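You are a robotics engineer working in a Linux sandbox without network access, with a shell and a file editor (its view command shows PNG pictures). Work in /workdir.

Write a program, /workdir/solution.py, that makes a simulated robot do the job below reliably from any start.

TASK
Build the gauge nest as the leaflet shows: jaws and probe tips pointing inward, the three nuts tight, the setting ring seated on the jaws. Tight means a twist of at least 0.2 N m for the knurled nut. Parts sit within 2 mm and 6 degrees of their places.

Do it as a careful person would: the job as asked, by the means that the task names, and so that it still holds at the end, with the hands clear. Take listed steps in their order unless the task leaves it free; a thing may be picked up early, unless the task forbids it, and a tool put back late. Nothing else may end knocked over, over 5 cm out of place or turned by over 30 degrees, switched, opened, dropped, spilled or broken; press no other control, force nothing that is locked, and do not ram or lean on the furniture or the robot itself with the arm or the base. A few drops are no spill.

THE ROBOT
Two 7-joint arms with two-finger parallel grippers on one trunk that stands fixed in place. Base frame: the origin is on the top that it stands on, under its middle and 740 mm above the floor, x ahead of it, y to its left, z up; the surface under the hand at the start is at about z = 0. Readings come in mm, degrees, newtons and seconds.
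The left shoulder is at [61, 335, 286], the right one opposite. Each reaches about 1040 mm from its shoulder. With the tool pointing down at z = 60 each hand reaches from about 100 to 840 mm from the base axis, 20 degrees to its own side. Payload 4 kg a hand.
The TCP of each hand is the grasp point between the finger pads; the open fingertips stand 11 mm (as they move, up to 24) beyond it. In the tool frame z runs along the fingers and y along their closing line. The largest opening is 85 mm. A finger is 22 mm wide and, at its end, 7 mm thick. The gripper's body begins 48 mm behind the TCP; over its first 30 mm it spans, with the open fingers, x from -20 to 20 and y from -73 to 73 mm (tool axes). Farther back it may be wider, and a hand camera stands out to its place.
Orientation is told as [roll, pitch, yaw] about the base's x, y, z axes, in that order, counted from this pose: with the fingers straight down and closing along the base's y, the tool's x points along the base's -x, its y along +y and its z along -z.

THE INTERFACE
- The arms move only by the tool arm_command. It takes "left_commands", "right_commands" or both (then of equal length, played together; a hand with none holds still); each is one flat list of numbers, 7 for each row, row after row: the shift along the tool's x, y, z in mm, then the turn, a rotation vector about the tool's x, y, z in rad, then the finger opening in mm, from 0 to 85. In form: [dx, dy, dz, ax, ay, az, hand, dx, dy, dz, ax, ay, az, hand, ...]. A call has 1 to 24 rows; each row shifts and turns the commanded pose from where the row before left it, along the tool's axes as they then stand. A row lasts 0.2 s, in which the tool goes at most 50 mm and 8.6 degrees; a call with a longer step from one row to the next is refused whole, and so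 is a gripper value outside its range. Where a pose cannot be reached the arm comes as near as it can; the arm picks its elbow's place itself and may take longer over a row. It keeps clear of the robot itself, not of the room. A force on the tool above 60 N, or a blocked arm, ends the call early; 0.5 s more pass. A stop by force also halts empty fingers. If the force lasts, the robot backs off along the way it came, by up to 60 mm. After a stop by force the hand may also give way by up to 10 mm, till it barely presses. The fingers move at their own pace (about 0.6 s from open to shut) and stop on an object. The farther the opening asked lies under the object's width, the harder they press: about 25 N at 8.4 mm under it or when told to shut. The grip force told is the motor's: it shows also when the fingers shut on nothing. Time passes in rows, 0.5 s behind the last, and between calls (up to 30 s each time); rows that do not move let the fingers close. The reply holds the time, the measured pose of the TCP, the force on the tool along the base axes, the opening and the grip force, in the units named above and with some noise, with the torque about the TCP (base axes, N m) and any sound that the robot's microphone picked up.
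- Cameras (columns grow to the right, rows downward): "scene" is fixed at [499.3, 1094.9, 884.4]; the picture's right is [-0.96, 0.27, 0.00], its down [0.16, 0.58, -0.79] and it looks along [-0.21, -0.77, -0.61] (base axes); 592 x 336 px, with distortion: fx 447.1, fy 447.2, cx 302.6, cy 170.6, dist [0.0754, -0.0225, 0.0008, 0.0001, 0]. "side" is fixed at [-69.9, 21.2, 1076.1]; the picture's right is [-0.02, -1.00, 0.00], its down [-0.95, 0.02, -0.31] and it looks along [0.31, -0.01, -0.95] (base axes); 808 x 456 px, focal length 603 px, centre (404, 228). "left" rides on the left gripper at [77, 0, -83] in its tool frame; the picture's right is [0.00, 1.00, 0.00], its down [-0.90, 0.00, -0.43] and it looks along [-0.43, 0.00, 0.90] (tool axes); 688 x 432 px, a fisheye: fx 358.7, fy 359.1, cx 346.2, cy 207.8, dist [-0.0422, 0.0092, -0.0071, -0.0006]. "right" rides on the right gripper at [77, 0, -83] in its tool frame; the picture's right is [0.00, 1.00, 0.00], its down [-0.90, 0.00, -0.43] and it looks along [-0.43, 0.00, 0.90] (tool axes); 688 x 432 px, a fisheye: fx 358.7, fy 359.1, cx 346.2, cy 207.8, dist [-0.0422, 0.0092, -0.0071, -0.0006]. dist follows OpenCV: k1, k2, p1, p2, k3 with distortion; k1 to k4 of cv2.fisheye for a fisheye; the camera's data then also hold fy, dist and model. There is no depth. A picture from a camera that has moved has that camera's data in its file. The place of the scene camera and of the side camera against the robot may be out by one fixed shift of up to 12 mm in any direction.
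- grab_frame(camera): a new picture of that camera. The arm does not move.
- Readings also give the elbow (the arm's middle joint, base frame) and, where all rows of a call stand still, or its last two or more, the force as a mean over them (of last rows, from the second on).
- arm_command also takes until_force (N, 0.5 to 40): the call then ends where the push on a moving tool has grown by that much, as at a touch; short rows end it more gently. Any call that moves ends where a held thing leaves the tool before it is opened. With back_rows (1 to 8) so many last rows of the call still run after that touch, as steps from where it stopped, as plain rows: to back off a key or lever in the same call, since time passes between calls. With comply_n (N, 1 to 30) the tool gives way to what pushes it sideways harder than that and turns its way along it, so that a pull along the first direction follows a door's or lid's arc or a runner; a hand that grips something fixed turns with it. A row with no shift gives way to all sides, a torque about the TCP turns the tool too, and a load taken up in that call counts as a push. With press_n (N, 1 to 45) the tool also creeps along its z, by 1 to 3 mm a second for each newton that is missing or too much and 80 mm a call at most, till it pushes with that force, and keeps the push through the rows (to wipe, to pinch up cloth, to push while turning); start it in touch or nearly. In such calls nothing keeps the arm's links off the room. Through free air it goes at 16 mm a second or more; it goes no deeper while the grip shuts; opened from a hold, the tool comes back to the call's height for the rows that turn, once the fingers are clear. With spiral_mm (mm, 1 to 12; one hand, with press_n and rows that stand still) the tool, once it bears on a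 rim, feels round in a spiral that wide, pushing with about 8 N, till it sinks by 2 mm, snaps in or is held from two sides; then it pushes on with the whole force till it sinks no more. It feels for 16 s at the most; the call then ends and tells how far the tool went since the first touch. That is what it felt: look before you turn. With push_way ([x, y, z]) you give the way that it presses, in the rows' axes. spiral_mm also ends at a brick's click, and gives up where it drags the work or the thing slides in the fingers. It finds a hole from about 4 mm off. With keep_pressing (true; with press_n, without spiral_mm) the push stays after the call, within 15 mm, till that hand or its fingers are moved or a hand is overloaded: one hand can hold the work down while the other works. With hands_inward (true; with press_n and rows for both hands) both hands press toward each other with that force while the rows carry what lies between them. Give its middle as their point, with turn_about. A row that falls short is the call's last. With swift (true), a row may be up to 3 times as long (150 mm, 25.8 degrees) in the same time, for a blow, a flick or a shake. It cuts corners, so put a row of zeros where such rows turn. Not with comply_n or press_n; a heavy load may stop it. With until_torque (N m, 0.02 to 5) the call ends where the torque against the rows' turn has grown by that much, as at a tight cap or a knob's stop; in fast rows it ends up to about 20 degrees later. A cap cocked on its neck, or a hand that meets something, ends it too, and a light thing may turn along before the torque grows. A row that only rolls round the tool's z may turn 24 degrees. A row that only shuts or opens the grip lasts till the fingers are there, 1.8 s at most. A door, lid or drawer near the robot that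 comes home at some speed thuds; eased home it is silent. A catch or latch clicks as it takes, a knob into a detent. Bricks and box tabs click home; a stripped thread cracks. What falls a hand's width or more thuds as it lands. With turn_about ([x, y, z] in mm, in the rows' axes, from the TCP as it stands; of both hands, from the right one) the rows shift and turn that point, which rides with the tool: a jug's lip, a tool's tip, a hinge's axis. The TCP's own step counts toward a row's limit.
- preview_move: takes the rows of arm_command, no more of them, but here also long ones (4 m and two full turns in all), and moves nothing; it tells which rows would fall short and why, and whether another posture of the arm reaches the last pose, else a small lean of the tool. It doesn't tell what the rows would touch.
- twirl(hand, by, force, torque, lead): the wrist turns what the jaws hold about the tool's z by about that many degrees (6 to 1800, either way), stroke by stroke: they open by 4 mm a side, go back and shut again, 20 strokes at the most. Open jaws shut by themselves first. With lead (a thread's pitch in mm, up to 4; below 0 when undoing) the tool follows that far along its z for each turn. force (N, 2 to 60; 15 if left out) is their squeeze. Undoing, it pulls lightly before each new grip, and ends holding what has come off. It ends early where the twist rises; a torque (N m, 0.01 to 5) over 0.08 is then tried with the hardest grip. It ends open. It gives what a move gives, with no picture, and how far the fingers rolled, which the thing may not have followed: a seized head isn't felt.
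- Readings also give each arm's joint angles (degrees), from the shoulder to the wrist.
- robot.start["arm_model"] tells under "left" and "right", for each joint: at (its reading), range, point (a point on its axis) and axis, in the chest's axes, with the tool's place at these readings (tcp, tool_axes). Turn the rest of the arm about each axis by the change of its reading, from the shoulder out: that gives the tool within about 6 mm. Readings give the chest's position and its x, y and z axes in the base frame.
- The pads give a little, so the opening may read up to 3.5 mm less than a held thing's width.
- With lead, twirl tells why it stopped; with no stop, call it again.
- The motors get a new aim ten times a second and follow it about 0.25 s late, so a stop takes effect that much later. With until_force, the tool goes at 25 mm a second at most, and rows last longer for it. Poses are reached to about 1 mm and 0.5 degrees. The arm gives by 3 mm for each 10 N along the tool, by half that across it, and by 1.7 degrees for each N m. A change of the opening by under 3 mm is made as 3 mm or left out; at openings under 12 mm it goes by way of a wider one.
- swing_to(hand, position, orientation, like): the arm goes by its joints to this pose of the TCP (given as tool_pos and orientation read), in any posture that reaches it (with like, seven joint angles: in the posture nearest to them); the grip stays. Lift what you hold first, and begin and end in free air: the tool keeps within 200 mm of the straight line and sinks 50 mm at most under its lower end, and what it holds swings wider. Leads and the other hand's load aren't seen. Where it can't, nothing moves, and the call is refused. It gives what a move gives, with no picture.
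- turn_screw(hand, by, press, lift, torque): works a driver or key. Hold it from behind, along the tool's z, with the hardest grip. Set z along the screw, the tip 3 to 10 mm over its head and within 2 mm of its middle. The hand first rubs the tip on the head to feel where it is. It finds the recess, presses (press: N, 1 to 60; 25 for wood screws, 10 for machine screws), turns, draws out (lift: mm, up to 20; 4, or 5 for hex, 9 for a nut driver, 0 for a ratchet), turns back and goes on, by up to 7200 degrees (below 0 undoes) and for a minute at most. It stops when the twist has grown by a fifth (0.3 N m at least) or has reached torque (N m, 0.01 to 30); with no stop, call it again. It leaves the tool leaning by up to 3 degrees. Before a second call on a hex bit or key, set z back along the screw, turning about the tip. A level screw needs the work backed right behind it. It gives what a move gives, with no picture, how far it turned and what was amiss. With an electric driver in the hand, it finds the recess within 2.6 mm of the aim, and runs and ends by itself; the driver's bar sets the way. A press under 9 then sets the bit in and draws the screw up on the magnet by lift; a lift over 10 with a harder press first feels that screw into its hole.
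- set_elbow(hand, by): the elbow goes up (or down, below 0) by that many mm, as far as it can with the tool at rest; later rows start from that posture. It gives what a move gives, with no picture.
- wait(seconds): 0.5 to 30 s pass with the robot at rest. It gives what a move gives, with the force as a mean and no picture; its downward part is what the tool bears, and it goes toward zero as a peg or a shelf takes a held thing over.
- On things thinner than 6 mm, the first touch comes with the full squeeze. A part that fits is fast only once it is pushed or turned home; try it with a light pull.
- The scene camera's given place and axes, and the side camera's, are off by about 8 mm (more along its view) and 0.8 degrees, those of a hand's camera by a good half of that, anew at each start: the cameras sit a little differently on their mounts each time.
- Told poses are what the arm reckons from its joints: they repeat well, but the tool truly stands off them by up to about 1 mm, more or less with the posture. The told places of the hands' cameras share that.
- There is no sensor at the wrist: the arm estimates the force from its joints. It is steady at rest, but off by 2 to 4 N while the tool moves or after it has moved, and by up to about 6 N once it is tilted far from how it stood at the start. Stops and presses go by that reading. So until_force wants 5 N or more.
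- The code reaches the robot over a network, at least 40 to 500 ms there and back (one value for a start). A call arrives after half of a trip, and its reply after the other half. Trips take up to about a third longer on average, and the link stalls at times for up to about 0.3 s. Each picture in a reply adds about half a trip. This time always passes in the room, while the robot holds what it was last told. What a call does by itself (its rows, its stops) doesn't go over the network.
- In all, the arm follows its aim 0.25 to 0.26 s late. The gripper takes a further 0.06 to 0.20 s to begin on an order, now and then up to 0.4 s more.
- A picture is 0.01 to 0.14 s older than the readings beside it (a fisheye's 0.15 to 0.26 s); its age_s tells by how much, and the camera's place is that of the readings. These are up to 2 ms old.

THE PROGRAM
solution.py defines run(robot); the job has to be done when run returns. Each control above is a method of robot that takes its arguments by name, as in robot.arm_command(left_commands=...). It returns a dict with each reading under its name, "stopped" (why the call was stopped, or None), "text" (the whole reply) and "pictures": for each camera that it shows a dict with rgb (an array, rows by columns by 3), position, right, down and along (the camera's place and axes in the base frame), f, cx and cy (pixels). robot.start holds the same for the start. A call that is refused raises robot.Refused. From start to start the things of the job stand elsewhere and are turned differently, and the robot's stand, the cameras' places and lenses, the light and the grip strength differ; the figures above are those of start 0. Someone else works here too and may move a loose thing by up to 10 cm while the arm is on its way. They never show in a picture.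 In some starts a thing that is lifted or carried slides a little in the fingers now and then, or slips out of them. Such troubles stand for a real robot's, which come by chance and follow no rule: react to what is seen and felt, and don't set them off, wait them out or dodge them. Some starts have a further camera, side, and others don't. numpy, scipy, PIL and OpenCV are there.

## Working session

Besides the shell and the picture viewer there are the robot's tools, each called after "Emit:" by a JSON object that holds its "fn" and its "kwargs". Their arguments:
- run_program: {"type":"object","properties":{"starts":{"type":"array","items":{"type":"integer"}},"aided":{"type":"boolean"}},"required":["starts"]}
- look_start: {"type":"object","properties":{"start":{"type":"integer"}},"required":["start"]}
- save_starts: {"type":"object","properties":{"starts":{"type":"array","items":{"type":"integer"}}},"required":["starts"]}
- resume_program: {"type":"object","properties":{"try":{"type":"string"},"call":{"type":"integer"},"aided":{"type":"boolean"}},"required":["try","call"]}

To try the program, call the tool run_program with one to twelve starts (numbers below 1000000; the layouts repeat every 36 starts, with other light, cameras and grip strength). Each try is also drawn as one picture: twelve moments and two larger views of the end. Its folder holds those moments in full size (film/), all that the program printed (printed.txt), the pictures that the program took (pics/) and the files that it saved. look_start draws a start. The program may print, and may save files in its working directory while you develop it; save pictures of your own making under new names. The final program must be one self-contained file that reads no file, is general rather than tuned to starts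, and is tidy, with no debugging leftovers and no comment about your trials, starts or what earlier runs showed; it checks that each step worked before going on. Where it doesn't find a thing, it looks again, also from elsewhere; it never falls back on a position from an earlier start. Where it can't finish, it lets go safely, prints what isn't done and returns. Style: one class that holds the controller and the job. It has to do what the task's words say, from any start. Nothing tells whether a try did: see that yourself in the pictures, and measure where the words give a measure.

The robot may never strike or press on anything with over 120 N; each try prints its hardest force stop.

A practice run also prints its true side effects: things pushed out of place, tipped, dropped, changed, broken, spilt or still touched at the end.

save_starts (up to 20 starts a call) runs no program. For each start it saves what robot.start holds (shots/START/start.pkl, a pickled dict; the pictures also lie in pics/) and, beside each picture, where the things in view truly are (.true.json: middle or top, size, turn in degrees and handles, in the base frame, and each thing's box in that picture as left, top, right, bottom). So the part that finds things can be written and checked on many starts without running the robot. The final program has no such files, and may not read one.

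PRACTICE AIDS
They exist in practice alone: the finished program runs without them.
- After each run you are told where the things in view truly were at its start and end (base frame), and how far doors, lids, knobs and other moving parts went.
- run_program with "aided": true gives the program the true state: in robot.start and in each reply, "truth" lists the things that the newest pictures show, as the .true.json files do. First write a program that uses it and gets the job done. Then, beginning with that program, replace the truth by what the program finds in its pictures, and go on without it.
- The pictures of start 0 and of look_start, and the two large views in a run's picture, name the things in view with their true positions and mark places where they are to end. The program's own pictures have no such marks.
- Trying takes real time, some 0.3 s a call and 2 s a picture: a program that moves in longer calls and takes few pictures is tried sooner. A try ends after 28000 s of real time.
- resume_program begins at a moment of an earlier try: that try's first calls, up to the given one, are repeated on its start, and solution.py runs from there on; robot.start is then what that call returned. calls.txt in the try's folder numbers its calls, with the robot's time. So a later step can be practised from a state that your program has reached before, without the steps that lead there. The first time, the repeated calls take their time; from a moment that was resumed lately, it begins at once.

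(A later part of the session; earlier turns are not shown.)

```bash
cd /workdir && cat src/g_motion.py src/f_grasp.py
```

```text
# ---------------------------------------------------------------- the controller and the job

Setback = RuntimeError          # a step did not work; the job may try it again
STILL = np.zeros(6)             # a row that does not move


class NestBuilder:
    def __init__(self, robot):
        self.robot, self.reading = robot, robot.start
        chest = np.array(robot.start['chest position'])
        self.aim = {hand: self.tool(hand) for hand in HANDS}
        self.opening = {hand: 85.0 for hand in HANDS}
        self.arms = {hand: make_arm(robot.start['arm_model'][hand], chest, self.aim[hand]) for hand in HANDS}
        self.shoulders = np.array([self.arms[hand].shoulder for hand in HANDS])
        self.pillars = [TRUNK_BAR, TRUNK_FOOT] + [
            solid_of(np.vstack([circle(top * [1, 1, k], Z, 52, np.arange(8) / 8)[0] for k in (0, 1.2)]))
            for top in self.shoulders]
        self.hand, self.parked = 'right', {hand: self.joints(hand) for hand in HANDS}
        self.mount, self.tint, self.calibrated, self.views = {}, {}, set(), []
        self.plate, self.parts, self.phantoms, self.held, self.lost_at = None, [], [], None, None
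        self.reviewed, self.refused, self.misses = False, {hand: [] for hand in HANDS}, []
        for hand in HANDS:
            view = make_view(robot.start['pictures'][hand])
            self.mount[hand], self.tint[hand] = inverse(self.aim[hand]) @ view.pose, bench_tint(view)
            self.views.append(self.study(hand, view))
        self.redraw_map()

    # ---- readings

    def tool(self, hand):
        pose = shift(*self.reading[hand + '_tool_pos'])
        pose[:3, :3] = Rotation.from_euler('xyz', self.reading[hand + '_orientation'], degrees=True).as_matrix()
        return pose @ DOWN

    def joints(self, hand):
        return np.array(self.reading[hand + '_joint angles'])

    def width(self, hand):
        return self.reading[hand + '_grip_width']

    def call(self, control, **arguments):
        """Runs a control that moves and gives the reason of a stop; notices when the held part is gone."""
        self.reading = control(**arguments)
        hand, stopped = self.hand, self.reading['stopped']
        if stopped:
            self.aim[hand] = self.tool(hand)
        if self.held and ('left the tool' in (stopped or '') or self.width(hand) < self.held.width - 6):
            kind, self.held, self.aim[hand] = self.held.kind, None, self.tool(hand)
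            self.lost_at, self.reviewed = self.aim[hand][:3, 3] * [1, 1, 0], False
            raise Setback(f'a {kind} slipped out of the fingers')
        return stopped

    # ---- moving the hand that is in use

    def send(self, steps, openings=None, **options):
        openings = openings or [self.opening[self.hand]] * len(steps)
        rows = [float(number) for step, opening in zip(steps, openings) for number in (*step, opening)]
        return self.call(self.robot.arm_command, **{self.hand + '_commands': rows}, **options)

    def move(self, goal, step=20.0, twist=6.0, **options):
        """Moves the tool along a straight line; gives the reason if it was stopped on the way."""
        start = self.aim[self.hand]
        line, spin = goal[:3, 3] - start[:3, 3], rotation_between(start, goal)
        count = int(np.ceil(max(np.linalg.norm(line) / step, np.linalg.norm(spin) / twist, 1)))
        steps = [[*((start @ turn(spin, k / count))[:3, :3].T @ line / count), *np.radians(spin / count)]
                 for k in range(count)]
        for first in range(0, count, 24):
            if stopped := self.send(steps[first:first + 24], **options):
                return stopped
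        self.aim[self.hand] = goal if distance(goal, self.tool(self.hand)) < 4 else self.tool(self.hand)
        return None

    def lift(self, height):
        self.move(shift(z=height) @ self.aim[self.hand])

    def grip(self, opening):
        self.opening[self.hand] = float(np.clip(opening, 0, 85))
        self.send([STILL])

    def swing(self, joints, goal=None, splits=2):
        """Goes to a posture by the joints, in shorter swings if the robot refuses the whole one."""
        hand = self.hand
        goal = tool_at(self.arms[hand], joints)[0] if goal is None else goal
        angles = Rotation.from_matrix((goal @ DOWN)[:3, :3]).as_euler('xyz', degrees=True)
        try:
            stopped = self.call(self.robot.swing_to, hand=hand, position=goal[:3, 3].tolist(), orientation=angles.tolist(),
                                like=joints.tolist())
        except self.robot.Refused:
            if not splits:
                self.refused[hand].append(joints)
                raise Setback(f'the robot finds no way for the {hand} arm') from None
            self.swing((self.joints(hand) + joints) / 2, splits=splits - 1)
            return self.swing(joints, goal, splits - 1)
        if stopped or distance(goal, self.tool(hand)) > 4:
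            self.aim[hand] = self.tool(hand)
            raise Setback(f'the {hand} arm did not get to its place: {stopped}')
        self.aim[hand] = goal

    def travel(self, joints, goal=None):
        way = self.route(joints)
        if way is None:
            self.refused[self.hand].append(joints)
            raise Setback(f'no clear way for the {self.hand} arm')
        for via in way[:-1]:
            self.swing(via)
        self.swing(joints, goal)

    def parking(self, hand):
        """Clear postures out on the arm's own side, those that leave the other arm the most room first."""
        arm, side = self.arms[hand], 1 if hand == 'left' else -1
        joints = np.vstack([postures(arm, shift(*arm.shoulder[:2], 320) @ turn(Z, side * pan) @ shift(out) @ DOWN, (0, -15, 15))[0]
                            for pan in range(0, 81, 10) for out in (290, 360, 430)])
        joints = joints[self.clearance(hand, joints, False) > 22]
        return joints[np.argsort(-aloofness(arm, joints))]

    def park(self, hand):
        arm, self.hand = self.arms[hand], hand
        for joints in self.parking(hand)[:12]:
            if aloofness(arm, joints)[0] < aloofness(arm, self.joints(hand))[0] + 40:
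                break
            if self.route(joints):
                self.travel(joints)
                break
        self.parked[hand] = self.joints(hand)

    def use(self, hand):
        """Takes the other arm out of the way and gets this one ready."""
        self.park(HANDS[hand == 'left'])
        self.hand = hand
        if self.calibrated and hand not in self.calibrated and not self.calibrate():
            raise Setback(f'the {hand} camera does not make out the plate')

    # ---- planning motions

    def clearance(self, hand, joints, fingers=True):
        """For rows of joint angles: how far the arm stays from the room, the other arm, itself and refused postures."""
        arm, other = self.arms[hand], HANDS[hand == 'left']
        load = FITS[self.held.kind].radius if fingers and self.held else 0
        centres, radii, count = body_balls(arm, joints, self.opening[hand] if fingers else None, load)
        gaps = np.minimum(off_relief(self.relief, centres), off_trunk(centres))
        stance = self.joints(other) if hand == self.hand else self.parked[other]
        others, sizes, _ = body_balls(self.arms[other], stance, self.opening[other])
        gaps = np.minimum(gaps, (np.linalg.norm(centres[:, :, None] - others[0], axis=-1) - sizes).min(-1) - 8)
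        for owner, near in ((other, slice(None)), (hand, slice(count + 5))):
            top = self.arms[owner].shoulder
            gaps[:, near] = np.minimum(gaps[:, near], off_segment(centres[:, near], top * [1, 1, 0], top) - 58)
        own = np.linalg.norm(centres[:, :count, None] - centres[:, None, -5:], axis=-1) - radii[-5:]
        gaps[:, :count] = np.minimum(gaps[:, :count], own.min(-1))
        barred = [np.abs(np.atleast_2d(joints) - refused).max(1) - 10 for refused in self.refused[hand]]
        return np.min([(gaps - radii).min(1), *(3 * gap for gap in barred)], axis=0)

    def posture(self, hand, goal, *onward, margin=12.0):
        """The handiest clear posture for a tool pose, from which the tool can go on to further poses; or None."""
        arm = self.arms[hand]
        joints, swivels = postures(arm, goal)
        if not len(joints):
            return None
        gaps, room, later = self.clearance(hand, joints, not onward), joint_room(arm, joints), joints
        for pose in onward:
            later, reached = settle(arm, later, pose, 6)
            gaps = np.where(reached, np.minimum(gaps, self.clearance(hand, later, False)), 0)
            room = np.minimum(room, joint_room(arm, later))
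        costs = (np.abs(swivels) + np.maximum(45 - gaps, 0) + np.maximum(25 - room, 0) + 3 * np.maximum(joints[:, 0] - 95, 0)
                 + 0.1 * np.abs(joints - self.joints(hand)).sum(1) + np.where((gaps < margin) | (room < 3), np.inf, 0))
        best = costs.argmin()
        return Record(joints=joints[best], cost=costs[best]) if costs[best] < np.inf else None

    def sweep_is_clear(self, a, b, margin):
        joints = a + np.linspace(0, 1, 3 + int(np.abs(b - a).max() / 2.5))[:, None] * (b - a)
        path = tool_at(self.arms[self.hand], joints)[:, :3, 3]
        if off_segment(path, path[0], path[-1] + 1e-3).max() > 150 or path[:, 2].min() < path[[0, -1], 2].min() - 30:
            return False
        gaps = self.clearance(self.hand, joints)
        return gaps.min() >= min(margin, gaps[0] - 2, gaps[-1] - 2)

    def route(self, goal, margin=22.0):
        """Postures that lead to the goal posture by clear swings, or None."""
        arm, start = self.arms[self.hand], self.joints(self.hand)
        if self.sweep_is_clear(start, goal, margin):
            return [goal]
        detours = itertools.product(np.linspace(0, 1, 5), (0, 40, 100, 200, 320), (0, 0.3, -0.3), (0, 0.14, -0.14))
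        shares, lifts, pulls, sides = np.array(list(detours)).T
        seeds = start + shares[:, None] * (goal - start)
        tools = tool_at(arm, seeds)
        tools[:, 2, 3] = np.interp(shares, (0, 1), tools[[0, -1], 2, 3]) + lifts
        inward = (arm.shoulder - tools[:, :3, 3]) * [1, 1, 0]
        tools[:, :3, 3] += pulls[:, None] * inward + sides[:, None] * np.cross(Z, inward)
        vias, reached = settle(arm, seeds, tools, 8)
        vias = vias[reached & (joint_room(arm, vias) > 3)]
        nodes = np.vstack([start, vias[self.clearance(self.hand, vias) >= margin], goal])
        costs = 25 + np.linalg.norm((nodes[:, None] - nodes) * [1, 1, 1, 1, 0.5, 0.5, 0.2], axis=-1)
        queue, done = [(0.0, 0.0, (0,))], set()
        while queue:
            _, cost, way = heapq.heappop(queue)
            here = way[-1]
            if here in done or (here and not self.sweep_is_clear(nodes[way[-2]], nodes[here], margin)):
                continue
            if here == len(nodes) - 1:
                return list(nodes[list(way[1:])])
            done.add(here)
            for there in set(range(len(nodes))) - done:
                spent = cost + costs[here, there]
                heapq.heappush(queue, (spent + costs[there, -1] * (there < len(nodes) - 1), spent, way + (there,)))
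        return None

    # ---- looking

    def study(self, hand, view):
        view.hand, view.tool = hand, self.tool(hand)
        view.pose = view.tool @ self.mount[hand]
        view.screens = moved_solids(view.tool, finger_screens(self.width(hand))) + self.pillars
        view.colours, view.free = colours_of(view, self.tint[hand]), open_pixels(view)
        return view

    def look(self):
        self.send([STILL])
        return self.study(self.hand, make_view(self.robot.grab_frame(camera=self.hand)['pictures'][self.hand]))

    def screened(self, view, but=None):
        """The view with the parts on and near the plate among the things that hide."""
        near = [part for part in self.parts if part is not but and off_plate(self.plate, part.pose[:3, 3]) < 60]
        solids = [solid for part in near for solid in moved_solids(part.pose, SHAPES[part.kind].solids)]
        return Record(**{**vars(view), 'screens': view.screens + solids})

    def inspect(self, point, reach, unlike=(), aside=0.0):
        """Goes to look at a point, if it can from another side than the given views; None if it cannot go."""
        options, mount = [], self.mount[self.hand]
        for yaw, pitch, share in itertools.product(range(0, 360, 30), (0, 17, -15), (1.0, 0.8)):
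            tool = turn(Z, yaw) @ turn(Y, pitch) @ DOWN
            tool[:3, 3] = point - carry(tool @ mount, share * reach * unit(np.array([aside, -0.15, 1])))
            if hidden(point[None] + 5 * Z, (tool @ mount)[:3, 3], self.pillars)[0]:
                continue
            if found := self.posture(self.hand, tool, margin=25):
                alike = sum(max(0, 100 - angle_between(view.tool, tool)) for view in unlike)
                options.append((found.cost + 0.5 * abs(pitch) + 100 * (1 - share) + 2 * alike, found.joints, tool))
        for _, joints, tool in sorted(options, key=lambda option: option[0])[:5]:
            if self.route(joints):
                self.travel(joints, tool)
                view = self.look()
                self.chart([view])
                return view
        return None

    def calibrate(self):
        """Finds the camera's true place on the hand, and the first time the plate's pose, from three sides."""
        hand, views = self.hand, []
        for reach, aside in ((350, 0.4), (260, 0.0), (350, -0.4)):
            views += filter(None, [self.inspect(self.plate[:3, 3], reach, views, aside)])
        if not any(angle_between(a.tool, b.tool) > 70 for a, b in itertools.combinations(views, 2)):
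            return False
        sights = [self.screened(view) for view in views]

        def fit(shape, mount, pose, reaches):
            def unpack(x):
                return mount @ nudge(x[:6]), shift(*x[6:8]) @ pose @ turn(Z, x[8])

            def scene(x):
                camera, place = unpack(x)
                for view in sights:
                    view.pose = view.tool @ camera
                return [(view, shape, place) for view in sights]
            x, support = fit_edges(scene, (5, 5, 10, 0.8, 0.8, 0.8, 15, 15, 3), reaches)
            scene(x)
            return *unpack(x), support

        mount, plate, _ = fit(PLATE_RIM, self.mount[hand], self.plate, (22, 16, 12, 8, 5, 3))
        if not self.calibrated:
            plate = max((plate @ turn(Z, yaw) for yaw in np.arange(0, 360, 1.5)),
                        key=lambda pose: sum(edge_support(view, PLATE, pose) for view in sights[:2]))
        mount, plate, support = fit(PLATE, mount, plate, (5, 4, 3, 2, 2))
        if support > 0.6:
            self.mount[hand], self.plate = mount, self.plate if self.calibrated else plate
            self.calibrated.add(hand)
            self.views += views
            self.redraw_map()
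        return support > 0.6

    def sight_plate(self, view):
        """The plate's pose as this close view shows it, which takes out the arm's own error here."""
        view = self.screened(view)
        x, support = fit_edges(lambda x: [(view, PLATE, self.plate @ nudge(x))], (1, 1, 0.4, 0.15, 0.15, 0.4), (4, 3, 2, 2))
        return self.plate @ nudge(x) if support > 0.4 else self.plate

    # ---- the map

    def chart(self, views):
        for view in views:
            seen, bare = seen_on_map(view)
            self.seen |= seen
            self.bare |= bare
        self.update_relief()

    def redraw_map(self):
        """Draws the map anew from the kept views, with the cameras as they are known now."""
        self.seen, self.bare = np.zeros(MAP_SIZE, bool), np.zeros(MAP_SIZE, bool)
        for view in self.views:
            view.pose = view.tool @ self.mount[view.hand]
        self.chart(self.views)

    def update_relief(self):
        plate = heights_of([] if self.plate is None else [(PLATE, self.plate)])
        clear = np.any([self.bare, cv2.dilate(plate, square(24)) > 0, *map(shade_of, self.parts)], axis=0)
        self.fixtures = np.maximum(plate, unknown_heights(clear, bench_extent(self.bare, self.shoulders)))
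        self.relief = self.relief_without(None)

    def relief_without(self, but):
        parts = [(SHAPES[part.kind], part.pose) for part in self.parts if part is not but]
        return relief_of(np.maximum(self.fixtures, heights_of(parts)))


# ---------------------------------------------------------------- grasps

def span(first, last, gap=3.0):
    return np.arange(first, last + 0.1, gap)


def pinch(axis, width, enough, cost, *patches):
    """A way to pinch a part: the closing axis and the points that the pads may bear on, of which enough are wanted."""
    return Record(axis=axis, width=width, enough=enough, cost=cost, points=np.vstack([box_corners(*p) for p in patches]))


PINCHES = {
    'jaw': [pinch(Y, 22, 16, 0, (span(-21, 21), [0], span(3, 12)), ([6, 9], [0], span(15, 21))),
            pinch(X, 49, 14, 8, ([0], span(-9, 9), span(3, 12)))],
    'nut': [pinch(Y, 26, 7, 0, ([0], [0], span(4, 13, 1)))],
    'cradle': [pinch(Y, 24, 12, 0, (span(-21, 21), [0], span(3, 9)), ([-20, -17, 17, 20], [0], span(12, 33))),
               pinch(X, 46, 16, 8, ([0], span(-9, 9), span(3, 21)))],
    'probe': [pinch(Y, 14, 10, 0, (span(-12, 12, 1.5), [0], [0])), pinch(X, 69, 1, 25, ([-1.2], [0], [0]))],
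    'ring': [pinch(Y, 80, 6, 0, ([0], [0], span(2, 24, 2)))]}


def fitting_hold(tips, width, along=0.0, yaw=0.0, cost=0.0):
    """A way to hold a part for fitting, with the fingertips at a level on it; hold is the tool's pose in its frame."""
    return Record(hold=shift(along, 0, tips + tip_reach(width)) @ turn(Z, yaw) @ DOWN, width=width, cost=cost)


# For each kind: the holds for fitting, its like turns about z where it lies and on its seat, how far over its seat
# it is free, how high it may seem to stand when it is home, and its radius.
FITS = {
    'jaw': Record(holds=[fitting_hold(2.5, 22, along, yaw, 2 * abs(along)) for along in (-2, 6, -10) for yaw in (0, 180)],
                  spins=[0], turns=[0], free=23, high=2.5, radius=28),
    'nut': Record(holds=[fitting_hold(2.5, 26)], spins=range(0, 360, 15), turns=[0, 180], free=9, high=1.7, radius=15),
    'cradle': Record(holds=[fitting_hold(2.5, 46, yaw=90), fitting_hold(2.5, 24, cost=40)],
                     spins=[0, 180], turns=[0, 180], free=9, high=2.5, radius=30),
    'probe': Record(holds=[fitting_hold(-5, 14, yaw=yaw) for yaw in (0, 180)],
                    spins=[0], turns=[0], free=16, high=2.5, radius=36),
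    'ring': Record(holds=[fitting_hold(11.5, 80)], spins=range(0, 360, 15), turns=range(0, 360, 60), free=16, high=2.5,
                   radius=44)}
TILTS = (0, -8, 8, -16, 16, -27, 27, -36, 36, -45, 45, -54, 54, -63, 63)
HOVER, SQUEEZE = 70.0, 12.0
NUT_WIDTH, NUT_START = 26.0, 5.8          # a nut meets the thread this far over its seat
STROKE, TIGHT = 58.0, 0.21                # degrees for each grip on a nut; the twist to reach, N m


def cheapest(plans):
    return min(plans, key=lambda plan: plan.cost, default=None)


def hover_over(tool, share=1.0):
    """Where the hand waits before a grasp: back along the fingers and higher."""
    return shift(z=0.35 * share * HOVER) @ tool @ shift(z=-0.65 * share * HOVER)


def finger_points(width, opening):
    """Points on the fingers, over their way from the opening to the part's width, in tool axes."""
    return np.array([(x, side * y, tip_reach(width) - back)
                     for back, thick, half in ((0, 7, 11), (12, 11, 11), (24, 15, 11), (38, 30, 20))
                     for x in np.linspace(-half, half, 5) for side in (-1, 1)
                     for y in np.linspace(width / 2 + 1, opening / 2 + thick, 3)])


def finger_costs(relief, tools, width):
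    """For tool poses: the opening to come down with, and a cost for tight room that is infinite if there is none."""
    openings, costs, near = np.minimum(width + np.array([14.0, 7.0]), 85), [], relief[..., :6]
    for extra, opening in zip((0, 12), openings):
        points = finger_points(width, opening) @ tools[:, :3, :3].transpose(0, 2, 1) + tools[:, None, :3, 3]
        room = np.minimum(off_relief(near, points + 5 * Z).min(1), 7)
        costs.append(np.where(off_relief(near, points).min(1) > 0.9, extra + 5 * (7 - room), np.inf))
    return openings[np.argmin(costs, 0)], np.min(costs, 0)


def fitting_grasps(kind, pose, relief):
    """The grasps in which a part that lies at this pose can be fitted."""
    grasps = []
    for spin, (rank, way) in itertools.product(FITS[kind].spins, enumerate(FITS[kind].holds)):
        alike = pose @ turn(Z, spin)
        (opening,), (cost,) = finger_costs(relief, (alike @ way.hold)[None], way.width)
        if pose[2, 2] > 0.85 and cost < np.inf:
            grasps.append(Record(pose=alike, hold=way.hold, width=way.width, opening=opening, cost=cost + way.cost,
                                 rest=grounded(kind, np.eye(4)), drop=0.0, rank=rank))
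    return grasps


def hand_is_over_bench(tools):
    """Which tool poses keep the gripper's body and its camera well off the bench."""
    return (tools[:, 2, :3] @ HAND_BALLS[:, :3].T + tools[:, 2, 3:] - HAND_BALLS[:, 3]).min(1) > 13


def turns_from_upright(pose):
    return int(pose[2, 2] < 0.7) + int(pose[2, 2] < -0.7)


def pinch_holds(kind, pose, way, closing, tilt):
    """Tool poses in the part's frame that pinch it well at this closing direction and tilt, and their costs."""
    up = pose[2, :3]
    down = unit(closing * (closing @ up) - up)
    across, ahead = np.cross(closing, down), turn(closing, tilt)[:3, :3] @ down
    axes = np.column_stack([np.cross(closing, ahead), closing, ahead])
    corners, middle = np.vstack(SHAPES[kind].corners), way.points.mean(0)
    overhang = 11 * abs(axes[:, 0] @ up) + (way.width / 2 + 14) * abs(closing @ up)
    slides, levels = np.array(list(itertools.product(span(-21, 21), (2.5, 5, 8, 11, 14.5, 18, 22, 27, 33)))).T
    depths = ((corners @ up).min() + levels + overhang - middle @ up) / (down @ up)
    tips = middle + slides[:, None] * across + depths[:, None] * down
    on_pad, body = (way.points - tips[:, None]) @ axes, (corners - tips[:, None]) @ axes
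    covered = (np.abs(on_pad[..., 0]) < 9) & (on_pad[..., 2] < -2) & (on_pad[..., 2] > -34)
    count = covered.sum(1)
    good = (count >= 0.55 * way.enough) & ~((np.abs(body[..., 0]) < 22) & (body[..., 2] < -40)).any(1)
    lever = (covered @ ((way.points - middle) @ across)) / np.maximum(count, 1)
    costs = way.cost + 0.4 * abs(tilt) + np.abs(lever) + 0.2 * np.abs(slides) + 40 * (1 - np.minimum(count / way.enough, 1))
    holds = np.tile(np.eye(4), (len(tips), 1, 1))
    holds[:, :3, :3], holds[:, :3, 3] = axes, tips - tip_reach(way.width) * ahead
    return holds[good], costs[good]


def moving_grasps(kind, pose, relief):
    """The grasps in which a part can be moved or turned toward upright, the best first.

    Each tells how the part is to rest then, and how far it has to be held over the bench for the fingers' sake.
    """
    grasps = []
    ways = enumerate(itertools.product(PINCHES[kind], (1, -1), TILTS))
    for spin, (rank, (way, sign, tilt)) in itertools.product(FITS[kind].spins, ways):
        alike = pose @ turn(Z, spin)
        if abs(alike[2, :3] @ way.axis) > 0.45:
            continue
        holds, costs = pinch_holds(kind, alike, way, sign * way.axis, tilt)
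        if not len(holds):
            continue
        openings, room = finger_costs(relief, alike @ holds, way.width)
        room[~hand_is_over_bench(alike @ holds)] = np.inf
        for rest in KINDS[kind].rests:
            lean = np.degrees(np.arccos(np.clip(-(rest @ holds[0])[2, 2], -1, 1)))
            if lean > 65 or abs(rest[2, :3] @ way.axis) > 0.1 or turns_from_upright(rest) > turns_from_upright(pose):
                continue
            tools = grounded(kind, rest) @ holds
            drops = np.maximum(2 - (tools[:, 2] @ [[-11, 11], [0, 0], [tip_reach(way.width)] * 2, [1, 1]]).min(1), 0)
            totals = costs + room + 3 * drops + 0.3 * lean + 300 * turns_from_upright(rest)
            totals[(drops > 7) | ~hand_is_over_bench(tools)] = np.inf
            best = totals.argmin()
            if totals[best] < np.inf:
                grasps.append(Record(pose=alike, hold=holds[best], width=way.width, opening=openings[best],
                                     cost=totals[best], rest=grounded(kind, rest), drop=drops[best], rank=rank))
    return sorted(grasps, key=lambda grasp: grasp.cost)


def drag_ways(kind, pose, relief):
    """The two free lines that lead a part farthest into the open."""
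    corners, level, ways = corners_of(kind, pose), lowest(kind, pose), []
    for angle in range(0, 360, 30):
        line = carry(turn(Z, angle), 70 * X)
        end = middle_of(kind, pose) * [1, 1, 0] + line
        blocked = np.mean([relief[cells_of(corners + share * line)][:, 0] > level + 2 for share in np.linspace(0.2, 1, 9)])
        room = off_relief(relief, end + np.array([100 * Z, (level + 30) * Z])) @ [1, 2]
        ways.append(Record(line=line, cost=3000 * blocked - 2 * room + 0.5 * abs(end[0] - 330)))
    return sorted(ways, key=lambda way: way.cost)[:2]


def touches(kind, pose, relief):
    """Tool poses at which the shut fingers bear on the broadest high place of a part, and their costs."""
    heights, found = heights_of([(SHAPES[kind], pose)]), []
    top = np.unravel_index(cv2.GaussianBlur(heights.astype(np.float32), (0, 0), 3).argmax(), MAP_SIZE)
    for lean, bearing, roll in itertools.product((0, 20, 35, 50), range(0, 360, 30), range(0, 360, 90)):
        tool = turn(Z, bearing) @ turn(Y, lean) @ turn(Z, roll) @ DOWN
        tip = np.array([*-np.sign(tool[2, :2].round(2)) * (11, 7), tip_reach(0)])
        tool = shift(*MAP_POINTS[top] + heights[top] * Z - carry(tool, tip)) @ tool
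        if (lean or not roll) and off_relief(relief, carry(tool, finger_points(0, 0))).min() > 0.9:
            found.append(Record(tool=tool, cost=lean))
    return found
```

```bash
cd /workdir && cat src/b_shape0.py src/b_shape1.py src/e_room.py && cat dev/h3.py
```

```text
# ---------------------------------------------------------------- shapes

def new_shape():
    return Record(points=np.zeros((0, 3)), tangents=np.zeros((0, 3)), rods=[], solids=[], corners=[])


def add_edges(shape, points, tangents):
    shape.points = np.vstack([shape.points, points])
    shape.tangents = np.vstack([shape.tangents, np.broadcast_to(tangents, np.shape(points))])


def spaced(length, gap):
    count = max(1, round(length / gap + 0.01))
    return (np.arange(count) + 0.5) / count


def add_line(shape, a, b, gap=2.0):
    a, b = np.array(a, float), np.array(b, float)
    add_edges(shape, a + spaced(np.linalg.norm(b - a), gap)[:, None] * (b - a), unit(b - a))


def add_loop(shape, corners, gap=2.0):
    for a, b in zip(corners, np.roll(corners, -1, 0)):
        add_line(shape, a, b, gap)


def circle(centre, axis, radius, shares):
    first = Y if abs(axis[0]) > 0.5 else X
    angle = 2 * np.pi * np.asarray(shares)[:, None]
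    spokes = np.cos(angle) * first + np.sin(angle) * np.cross(axis, first)
    return np.asarray(centre, float) + radius * spokes, np.cross(axis, spokes)


def add_circle(shape, centre, axis, radius, gap=1.5):
    add_edges(shape, *circle(centre, axis, radius, spaced(2 * np.pi * radius, gap)))


def box_corners(xs, ys, zs):
    return np.array(list(itertools.product(xs, ys, zs)), float)


def solid_of(corners, inset=0.15):
    """The planes of the corners' convex hull, set in a little so that it does not hide its own edges."""
    planes = ConvexHull(corners).equations
    return planes[np.unique(planes.round(5), axis=0, return_index=True)[1]] + [0, 0, 0, inset]


def add_solid(shape, corners):
    shape.solids.append(solid_of(corners))
    shape.corners.append(np.asarray(corners, float))


def add_rod(shape, start, axis, radius, length, gap=1.5, ends=(0, 1)):
    start = np.array(start, float)
    shape.rods.append((start, axis, radius, spaced(length, gap) * length))
    for end in ends:
        add_circle(shape, start + end * length * axis, axis, radius, gap)
    add_solid(shape, np.vstack([circle(start + end * length * axis, axis, radius, np.arange(20) / 20)[0]
                                for end in (0, 1)]))


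# The plate's frame lies on the bench under its middle, with x through a stud. A part's x points inward
# when it is fitted, and its frame lies under its middle (a probe's on its axis).
PLATE_RADIUS, PLATE_TOP = 107.6, 12.0
STUD_CIRCLE, STUD_TOP, DOWEL_CIRCLE, PIN_TOP = 64.0, 35.0, 36.0, 21.0
CRADLE_CIRCLE, CRADLE_HOLES = 78.0, 9.0
JAW_CIRCLE, JAW_STEP, JAW_WALL = 52.4, 14.0, 23.0
PROBE_LEVEL = 27.2


def rim_shape():
    shape = new_shape()
    for z in (0, PLATE_TOP - 0.2):
        add_circle(shape, (0, 0, z), Z, PLATE_RADIUS, 4)
    add_solid(shape, np.vstack([circle((0, 0, z), Z, PLATE_RADIUS, np.arange(48) / 48)[0]
                                for z in (0, PLATE_TOP - 0.2)]))
    return shape


def plate_shape():
    shape = rim_shape()
    add_loop(shape, np.array([(x, y, PLATE_TOP) for x, y in ((8, 20), (-8, 20), (-8, -20), (8, -20))]), 1.0)
    for angle in (0, 120, 240):
        spoke = turn(Z, angle)[:3, 0]
        for radius in (DOWEL_CIRCLE, -CRADLE_CIRCLE - CRADLE_HOLES, -CRADLE_CIRCLE + CRADLE_HOLES):
            add_rod(shape, radius * spoke + PLATE_TOP * Z, Z, 2.45, 6.5, 1.0, ends=(0,))
        add_solid(shape, np.vstack([circle(STUD_CIRCLE * spoke + z * Z, Z, 3.2, np.arange(8) / 8)[0]
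                                    for z in (PLATE_TOP, STUD_TOP)]))
    for side in (-1, 1):
        add_line(shape, (side * 127.7, -11.8, 4), (side * 127.7, 11.8, 4))
        for y in (-11.8, 11.8):
            add_line(shape, (side * 109, y, 4), (side * 127.7, y, 4))
        add_solid(shape, box_corners((side * 100, side * 127.7), (-11.8, 11.8), (0, 4)))
        add_solid(shape, box_corners((side * 113, side * 123), (-5, 5), (0, 9)))
    return shape


def jaw_shape():
    shape, half, end = new_shape(), 10.85, 24.45
    wall = [(11.9, JAW_STEP), (11.9, 19), (8.85, JAW_WALL), (3.35, JAW_WALL), (3.35, JAW_STEP)]
    profile = [(-end, 0), (end, 0), (end, JAW_STEP - 0.2)] + wall + [(-end, JAW_STEP - 0.2)]
    for y in (-half, half):
        add_loop(shape, np.array([(x, y, z) for x, z in profile]))
    for x, z in profile:
        add_line(shape, (x, -half, z), (x, half, z))
    add_solid(shape, box_corners((-end, end), (-half, half), (0, JAW_STEP - 0.2)))
    add_solid(shape, [(x, y, z) for x, z in wall[1:4] + [(3.35, 0), (11.9, 0)] for y in (-half, half)])
    for radius, hole in ((STUD_CIRCLE, 3.5), (DOWEL_CIRCLE, 2.85)):
        for z in (0, JAW_STEP - 0.2):
            add_circle(shape, (JAW_CIRCLE - radius, 0, z), Z, hole, 0.8)
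    return shape


def boss_shape():
    shape = new_shape()
    add_rod(shape, (0, 0, 0), Z, 8.2, 3.3, ends=(0,))
    return shape


def nut_shape():
    shape = boss_shape()
    add_rod(shape, (0, 0, 4.5), Z, 12.7, 8, ends=(0,))
    for rim, bore in ((3.3, 0.1), (13.9, 12.5)):
        add_circle(shape, (0, 0, rim), Z, 11.9)
        add_circle(shape, (0, 0, bore), Z, 3.3, 0.7)
    shape.corners.append(circle((0, 0, 14), Z, 11.9, np.arange(20) / 20)[0])
    return shape


def cradle_shape():
    shape, half, end, inner, floor = new_shape(), 11.8, 22.85, 14.85, 12.0
    post = [(half, 35.2), (7.3, 35.2), (4.3, 31.3), (4.3, 23.3)]
    fork = post + [(-y, z) for y, z in post[::-1]]
    for side in (-1, 1):
        add_loop(shape, np.array([(side * end, y, z) for y, z in fork + [(-half, 0), (half, 0)]]))
        add_loop(shape, np.array([(side * inner, y, z) for y, z in fork + [(-half, floor), (half, floor)]]))
        for y, z in fork:
            add_line(shape, (side * inner, y, z), (side * end, y, z))
        add_line(shape, (-end, side * half, 0), (end, side * half, 0))
        add_line(shape, (-inner, side * half, floor), (inner, side * half, floor))
        for z in (0, floor):
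            add_circle(shape, (side * CRADLE_HOLES, 0, z), Z, 2.95, 0.8)
        add_solid(shape, box_corners((side * inner, side * end), (-half, half), (0, 23.3)))
        for flank in (-1, 1):
            add_solid(shape, [(side * x, flank * y, z) for x in (inner, end)
                              for y, z in post[:3] + [(4.3, 0), (half, 0)]])
    add_solid(shape, box_corners((-end, end), (-half, half), (0, floor)))
    return shape


def probe_shape():
    shape = new_shape()
    for start, end, radius, ends in ((-35.6, -26.5, 5.4, (0, 1)), (-26.5, -13.5, 3.75, ()),
                                     (-13.5, 13.5, 6.9, (0, 1)), (13.5, 25.7, 3.75, (1,)), (25.7, 33.2, 2.0, (1,))):
        add_rod(shape, (start, 0, 0), X, radius, end - start, ends=ends)
    return shape


def ring_shape():
    shape = new_shape()
    for z in (0, 26):
        for radius in (39.3, 30.6):
            add_circle(shape, (0, 0, z), Z, radius, 3)
    shape.rods.append((np.zeros(3), Z, 40.0, spaced(26, 3) * 26))
    for k in range(12):
        add_solid(shape, np.vstack([circle((0, 0, z), Z, radius, np.array([k, k + 1]) / 12)[0]
                                    for z in (0, 26) for radius in (39.3, 31.6)]))
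    return shape


PLATE_RIM, PLATE, NUT_BOSS = rim_shape(), plate_shape(), boss_shape()
SHAPES = {'jaw': jaw_shape(), 'nut': nut_shape(), 'cradle': cradle_shape(), 'probe': probe_shape(),
          'ring': ring_shape()}


def seats_of(kind):
    """The places of this kind of part in the plate's frame."""
    if kind == 'ring':
        return [shift(z=PLATE_TOP + JAW_STEP)]
    first, radius, level = {'jaw': (0, JAW_CIRCLE, 0), 'nut': (0, STUD_CIRCLE, JAW_STEP),
                            'cradle': (60, CRADLE_CIRCLE, 0), 'probe': (60, CRADLE_CIRCLE, PROBE_LEVEL)}[kind]
    return [turn(Z, first + 120 * k) @ shift(radius, 0, PLATE_TOP + level) @ turn(Z, 180) for k in range(3)]


# ---------------------------------------------------------------- the gripper, in tool axes

def tip_reach(opening):
    """How far the fingertips stand beyond the TCP."""
    return float(np.interp(opening, [0, 14, 26, 40, 60, 72, 85], [24.1, 24.0, 23.8, 22.5, 18.8, 15.5, 10.7]))


def finger_screens(opening):
    """Solids that cover the gripper, as far as its camera sees it."""
    half, tip, solids = opening / 2, tip_reach(opening), []
    for side in (-1, 1):
        solids.append(solid_of(box_corners((-11.7, 11.7), (side * (half + 0.3), side * (half + 8)), (tip - 40, tip + 1))))
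        solids.append(solid_of(box_corners((-10, 10), (side * (half + 5), side * (half + 17)), (tip - 45, tip - 5))))
        solids.append(solid_of(box_corners((-23, 23), (side * (half - 2), side * (half + 34)), (-90, tip - 36))))
    solids.append(solid_of(box_corners((-26, 26), (-60, 60), (-90, -38))))
    return solids


# ---------------------------------------------------------------- the bench, as a map of heights

CELL, MAP_CORNER, MAP_SIZE = 2.0, np.array([-120.0, -1400.0]), (480, 1200)
SPREADS = np.array([0, 1, 2, 3, 4, 5, 6, 8, 10, 12, 14, 17, 20, 23, 26, 30, 34, 38, 43, 50])
MAP_POINTS = np.dstack([np.indices(MAP_SIZE).transpose(1, 2, 0) * CELL + MAP_CORNER, np.zeros(MAP_SIZE)])


def cells_of(points):
    cells = np.clip(np.round((points[..., :2] - MAP_CORNER) / CELL).astype(int), 0, np.array(MAP_SIZE) - 1)
    return cells[..., 0], cells[..., 1]


def fill(chart, corners, value):
    outline = cv2.convexHull(np.round(16 * (corners[:, 1::-1] - MAP_CORNER[::-1]) / CELL).astype(np.int32))
    cv2.fillConvexPoly(chart, outline, value, shift=4)


def heights_of(things):
    """The map of heights for pairs of a shape and its pose."""
    heights = np.zeros(MAP_SIZE, np.int16)
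    solids = [carry(pose, corners) for shape, pose in things for corners in shape.corners]
    for corners in sorted(solids, key=lambda corners: corners[:, 2].max()):
        fill(heights, corners, int(np.ceil(corners[:, 2].max())))
    return heights


def square(side):
    return np.ones((int(side / CELL) | 1,) * 2, np.uint8)


def bench_extent(bare, shoulders):
    """The least and greatest x and y to which the bench is known to reach; walls may stand right behind."""
    solid = cv2.morphologyEx(bare.astype(np.uint8), cv2.MORPH_OPEN, square(30))
    known = np.vstack([MAP_POINTS[solid > 0], shoulders - 110, shoulders + 110, (640, 0, 0)])
    return known[:, :2].min(0), known[:, :2].max(0)


def unknown_heights(clear, extent):
    """Safe heights for all that is not known to be clear: small things are low, large ones lean back."""
    x, y, taken = MAP_POINTS[..., 0], MAP_POINTS[..., 1], (~clear).astype(np.uint8)
    taken = cv2.morphologyEx(taken, cv2.MORPH_OPEN, square(8))
    low = np.minimum(24 + 1.5 * CELL * cv2.distanceTransform(taken, cv2.DIST_L2, 3), 75)
    large = cv2.dilate(cv2.morphologyEx(taken, cv2.MORPH_OPEN, square(130)), square(30)) & taken
    foot = np.maximum.accumulate(np.where(large, 130, np.maximum(x, 130)), axis=0)
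    heights = taken * np.where(large & (x > 130), np.minimum(8 + 2.1 * (x - foot), 280), low)
    return np.where((y < extent[0][1]) | (y > extent[1][1]) | (x > extent[1][0]), 2000, heights).astype(np.int16)


def relief_of(heights):
    """For each cell, the greatest height within each of the SPREADS."""
    kernels = [cv2.getStructuringElement(kind, (3, 3)) for kind in (cv2.MORPH_CROSS, cv2.MORPH_RECT)]
    layers = []
    for spread in range(SPREADS[-1] + 1):
        if spread in SPREADS:
            layers.append(heights)
        heights = cv2.dilate(heights, kernels[spread % 2])
    return cv2.merge(layers)


def off_relief(relief, points):
    """Distance of points from all that stands on the bench, and from the bench itself."""
    aside = np.r_[0, SPREADS[:relief.shape[-1]] + 0.5] * CELL
    above = np.maximum(points[..., 2:] - relief[cells_of(points)], 0)
    return np.minimum(np.hypot(aside[:-1], above).min(-1), aside[-1])


import zlib, traceback, os
class Counted:
    def __init__(s,robot,n=0): s.r=robot; s.n=n; s.start=robot.start; s.Refused=robot.Refused
    def __getattr__(s,k):
        f=getattr(s.r,k)
        def call(**a): s.n+=1; return f(**a)
        return call
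def six(A,B):
    D=inverse(A)@B; return np.r_[D[:3,3],rotation_between(A,B)].round(1)
_print=print
def print(*a,**k):
    if k or a[0]!='Setback:' or 'quiet' not in MODE: _print(*a,**k)
MODE=open('/workdir/dev/mode.txt').read().split()
class Test(NestBuilder):
    nv=0; tag=''; rec=None; gf=0
    def note(s,*a): log(f'[{s.robot.n} {s.reading["time"]:.0f}s]',*a)
    def state(s):
        h=s.hand; r=s.reading
        return f'F {np.round(r[h+"_contact_force"],0)} Mz {r[h+"_wrist_torque"][2]} w {s.width(h)} err {(s.tool(h)-s.aim[h])[:3,3].round(1)} {(r["stopped"] or "")[:50]}'
    def save(s):
        d={k:v for k,v in vars(s).items() if k not in('n0','redraw_map','robot','reading','views','relief','phantoms')}
        d['bare']=np.any([s.bare,*map(shade_of,s.parts)],0)
        strip=lambda p:Record(**{**vars(p),'views':[]})
        d['parts']=[strip(p) for p in s.parts]; d['held']=s.held and Record(**{**vars(s.held),'part':strip(s.held.part)})
        d['last']={k:v for k,v in s.reading.items() if k.startswith(('left','right','time'))}
        os.makedirs('st',exist_ok=True); open(f'st/{s.robot.n}.pz','wb').write(zlib.compress(pickle.dumps(d),1))
    def next_step(s):
        s.save(); n=sum(p.seat is not None for p in s.parts); s.n0=min(getattr(s,'n0',99),n)
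        if 'once' in MODE and n>s.n0: return False
        try: return super().next_step()
        except Setback as e: s.note('SETBACK',e); raise
    def look(s):
        v=super().look(); v.n=s.robot.n; os.makedirs('vw',exist_ok=True)
        pickle.dump(dict(jpg=cv2.imencode('.png',v.rgb)[1],hand=v.hand,tool=v.tool,pose=v.pose,focal=v.focal,centre=v.centre,dist=v.dist,screens=v.screens,tint=s.tint[v.hand],plate=s.plate),open(f'vw/{v.n}.pkl','wb'))
        return v
    def call(s,c,**a):
        try: return super().call(c,**a)
        finally:
            r=s.reading; more=[(k,v) for k,v in r.items() if not k.startswith(('left_','right_','chest')) and k not in('text','pictures','truth','stopped','time') and 'allow a turn' not in k and not k.startswith('stopped')]
            if more or (r['stopped'] and 'until_force' not in a): s.note('   TEXT',(r['stopped'] or '')[:70],more)
    def inspect(s,point,reach,unlike=(),aside=0.0):
        v=super().inspect(point,reach,unlike,aside); s.note('inspect',s.hand,point.round(),reach,'->',v.tool[:3,3].round() if v else None); return v
    def calibrate(s):
        m=s.mount[s.hand]; ok=super().calibrate(); s.note('calibrate',s.hand,ok,six(m,s.mount[s.hand]),s.plate[:3,3],round(heading(s.plate),2)); return ok
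    def get_bearings(s):
        super().get_bearings(); s.note('STOCK',' '.join(f'{p.kind[0]}({p.pose[0,3]:.0f},{p.pose[1,3]:.0f}){p.score:.2f}' for p in sorted(s.parts,key=lambda p:p.kind)),bench_extent(s.bare,s.shoulders))
    def park(s,h):
        n=s.robot.n; super().park(h)
        if s.robot.n>n: s.note('park',h,s.aim[h][:3,3].round(),s.joints(h))
    def refine(s,p,v):
        P=p.pose; super().refine(p,v); s.note(' refine',p.kind,six(P,p.pose),round(p.score,2),*([] if p.pose[2,2]>.999 and p.pose[2,3]<7.5 else [p.pose[2].round(2)]))
    def pick(s,p):
        g=p.grasp; s.note('PICK',p.hand,p.part.kind,p.part.pose[:3,3].round(),'tilt %.0f w %d cost %.0f'%(np.degrees(np.arccos(min(-(g.pose@g.hold)[2,2],1))),g.width,p.cost),'seat %d'%p.seating.seat if hasattr(p,'seating') else 'MOVE')
        super().pick(p); s.note(' lifted',s.state())
    def advance(s,kind):
        if 'drag' in MODE:
            s.dn=getattr(s,'dn',0)+1; ks=['nut','cradle','probe','jaw','ring']*2
            if s.dn>1: s.note('NOW',[(p.pose[:3,3].round(),p.pose[2,:3].round(1)) for p in s.loose(s.dk) if np.linalg.norm(p.pose[:2,3]-s.dp)<130])
            if s.dn>len(ks): raise KeyError
            global touches,_touches
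            _touches=globals().get('_touches',touches); lean=(0,35,50,20)[(s.dn+int(s.robot.start['right_tool_pos'][0]))%4]
            touches=lambda *a:[t for t in _touches(*a) if t.cost==lean]
            plan=cheapest(filter(None,map(s.drag_plan,s.loose(ks[s.dn-1])[-2:])))
            s.dk=ks[s.dn-1]; s.dp=plan.part.pose[:2,3] if plan else np.zeros(2)
            return plan and s.drag(plan)
        super().advance(kind)
    def drag(s,p):
        s.note('DRAG',p.hand,p.part.kind,p.part.pose[:3,3].round(),(p.end-p.start)[:3,3].round(),p.start[:3,2].round(2),round(p.cost)); super().drag(p)
    def measure_hold(s,v):
        H=s.held.hold
        try: super().measure_hold(v)
        finally: s.note(' hold',six(inverse(H),inverse(s.held.hold)),'sup %.2f'%edge_support(v,SHAPES[s.held.kind],v.tool@inverse(s.held.hold)))
    def sight_plate(s,v):
        P=super().sight_plate(v); s.note(' plate',six(s.plate,P),'sup %.2f'%edge_support(s.screened(v),PLATE,P)); return P
    def send(s,steps,openings=None,**o):
        r=super().send(steps,openings,**o)
        if s.rec is not None: s.rec.append(round(100*s.reading[s.hand+'_wrist_torque'][2])); s.gf=max(s.gf,s.reading[s.hand+'_gripper_force'])
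        if 'turn_about' in o and (r or s.robot.n%8==0): s.note('  run',s.state(),s.joints(s.hand).round())
        if 'spiral_mm' in o: s.note('  spiral',s.tool(s.hand)[:3,3],s.state()[:40])
        if 'push_way' in o: s.note('  dragged',s.tool(s.hand)[:3,3],s.state()[:40])
        if 'until_torque' in o: s.note('  stroke',s.state(),s.joints(s.hand).round())
        if 'until_force' in o and r: s.note('  touch',s.tool(s.hand)[:3,3],'w',s.width(s.hand))
        return r
    def lower(s,g):
        ok=super().lower(g); s.note(' lower',ok,six(g,s.tool(s.hand))); return ok
    def run_down(s,*a):
        if 'fast' not in MODE: super().run_down(*a)
    def nip_up(s,*a):
        if 'fast' in MODE: return True
        s.rec=[]; ok=super().nip_up(*a); R=np.array(s.rec[:len(s.rec)//17*17]).reshape(-1,17); s.note(' nip',ok,s.gf,len(R),*([(R[:,6:16].mean(0)-R[:,:5].mean()).round().astype(int),(R[:,6:16].mean(1)-R[:,:5].mean(1)).round().astype(int)] if len(R) else [])); s.rec=None; return ok
    def seat_score(s,p,V):
        if 'fast' in MODE and p.kind=='nut' and p.tight: p.pose=shift(z=NUT_START)@p.pose; return 1
        sc=super().seat_score(p,V); s.note(' sits',p.kind,sc and round(sc,2)); return sc
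    def fit(s,seating):
        if 'toss' in MODE:
            if not hasattr(s,'rng'): s.rng=np.random.default_rng(int(abs(s.robot.start['right_tool_pos'][0])*100)); s.tossed={}
            k=s.held.kind
            if s.tossed.get(k,0)<(1 if k in('ring','probe') else 2) and s.rng.random()<0.6:
                for _ in range(30):
                    a=s.aim[s.hand]; p=a[:3,3]+s.rng.random()*(s.plate[:3,3]-a[:3,3])*[1,1,0]; p[2]=95+20*s.rng.random()
                    T=shift(*p)@turn(Z,s.rng.random()*360)@turn(Y,s.rng.random()*(20 if k=='ring' else 30 if k=='nut' else 60))@turn(Z,s.rng.random()*360)@DOWN
                    f=s.posture(s.hand,T,margin=20)
                    if f and s.route(f.joints):
                        s.tossed[k]=s.tossed.get(k,0)+1; s.travel(f.joints,T); s.held=None; s.grip(85); s.lost_at,s.reviewed=p*[1,1,0],False
                        raise Setback(f'TOSSED {k} {p.round()}')
        super().fit(seating)
    def release(s,pose,seat=None):
        s.note(' release',pose[:3,3].round(),seat); return super().release(pose,seat)
def restore(robot,path,cls=Test):
    b=cls.__new__(cls); vars(b).update(pickle.loads(zlib.decompress(open(path,'rb').read())))
    b.robot,b.reading,b.views,b.phantoms=Counted(robot,int(path.split('/')[-1][:-3])),{**b.last,'stopped':None},[],[]
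    b.redraw_map=b.update_relief; b.misses=getattr(b,'misses',[])
    b.update_relief(); return b
def run(robot):
    RESUME=open('/workdir/dev/resume.txt').read().strip()
    if RESUME: RESUME=min((f'/workdir/runs/{p}.pz' for p in RESUME.split()),key=lambda p:np.abs(np.array([pickle.loads(zlib.decompress(open(p,'rb').read()))['last'][k] for k in ('left_tool_pos','right_tool_pos')])-[robot.start['left_tool_pos'],robot.start['right_tool_pos']]).sum())
    b=restore(robot,RESUME) if RESUME else Test(Counted(robot))
    try: b.build()
    except Exception: log(traceback.format_exc()); print(traceback.format_exc()[-600:])
    b.note('END',b.not_done(),'cpu',time.process_time())
```

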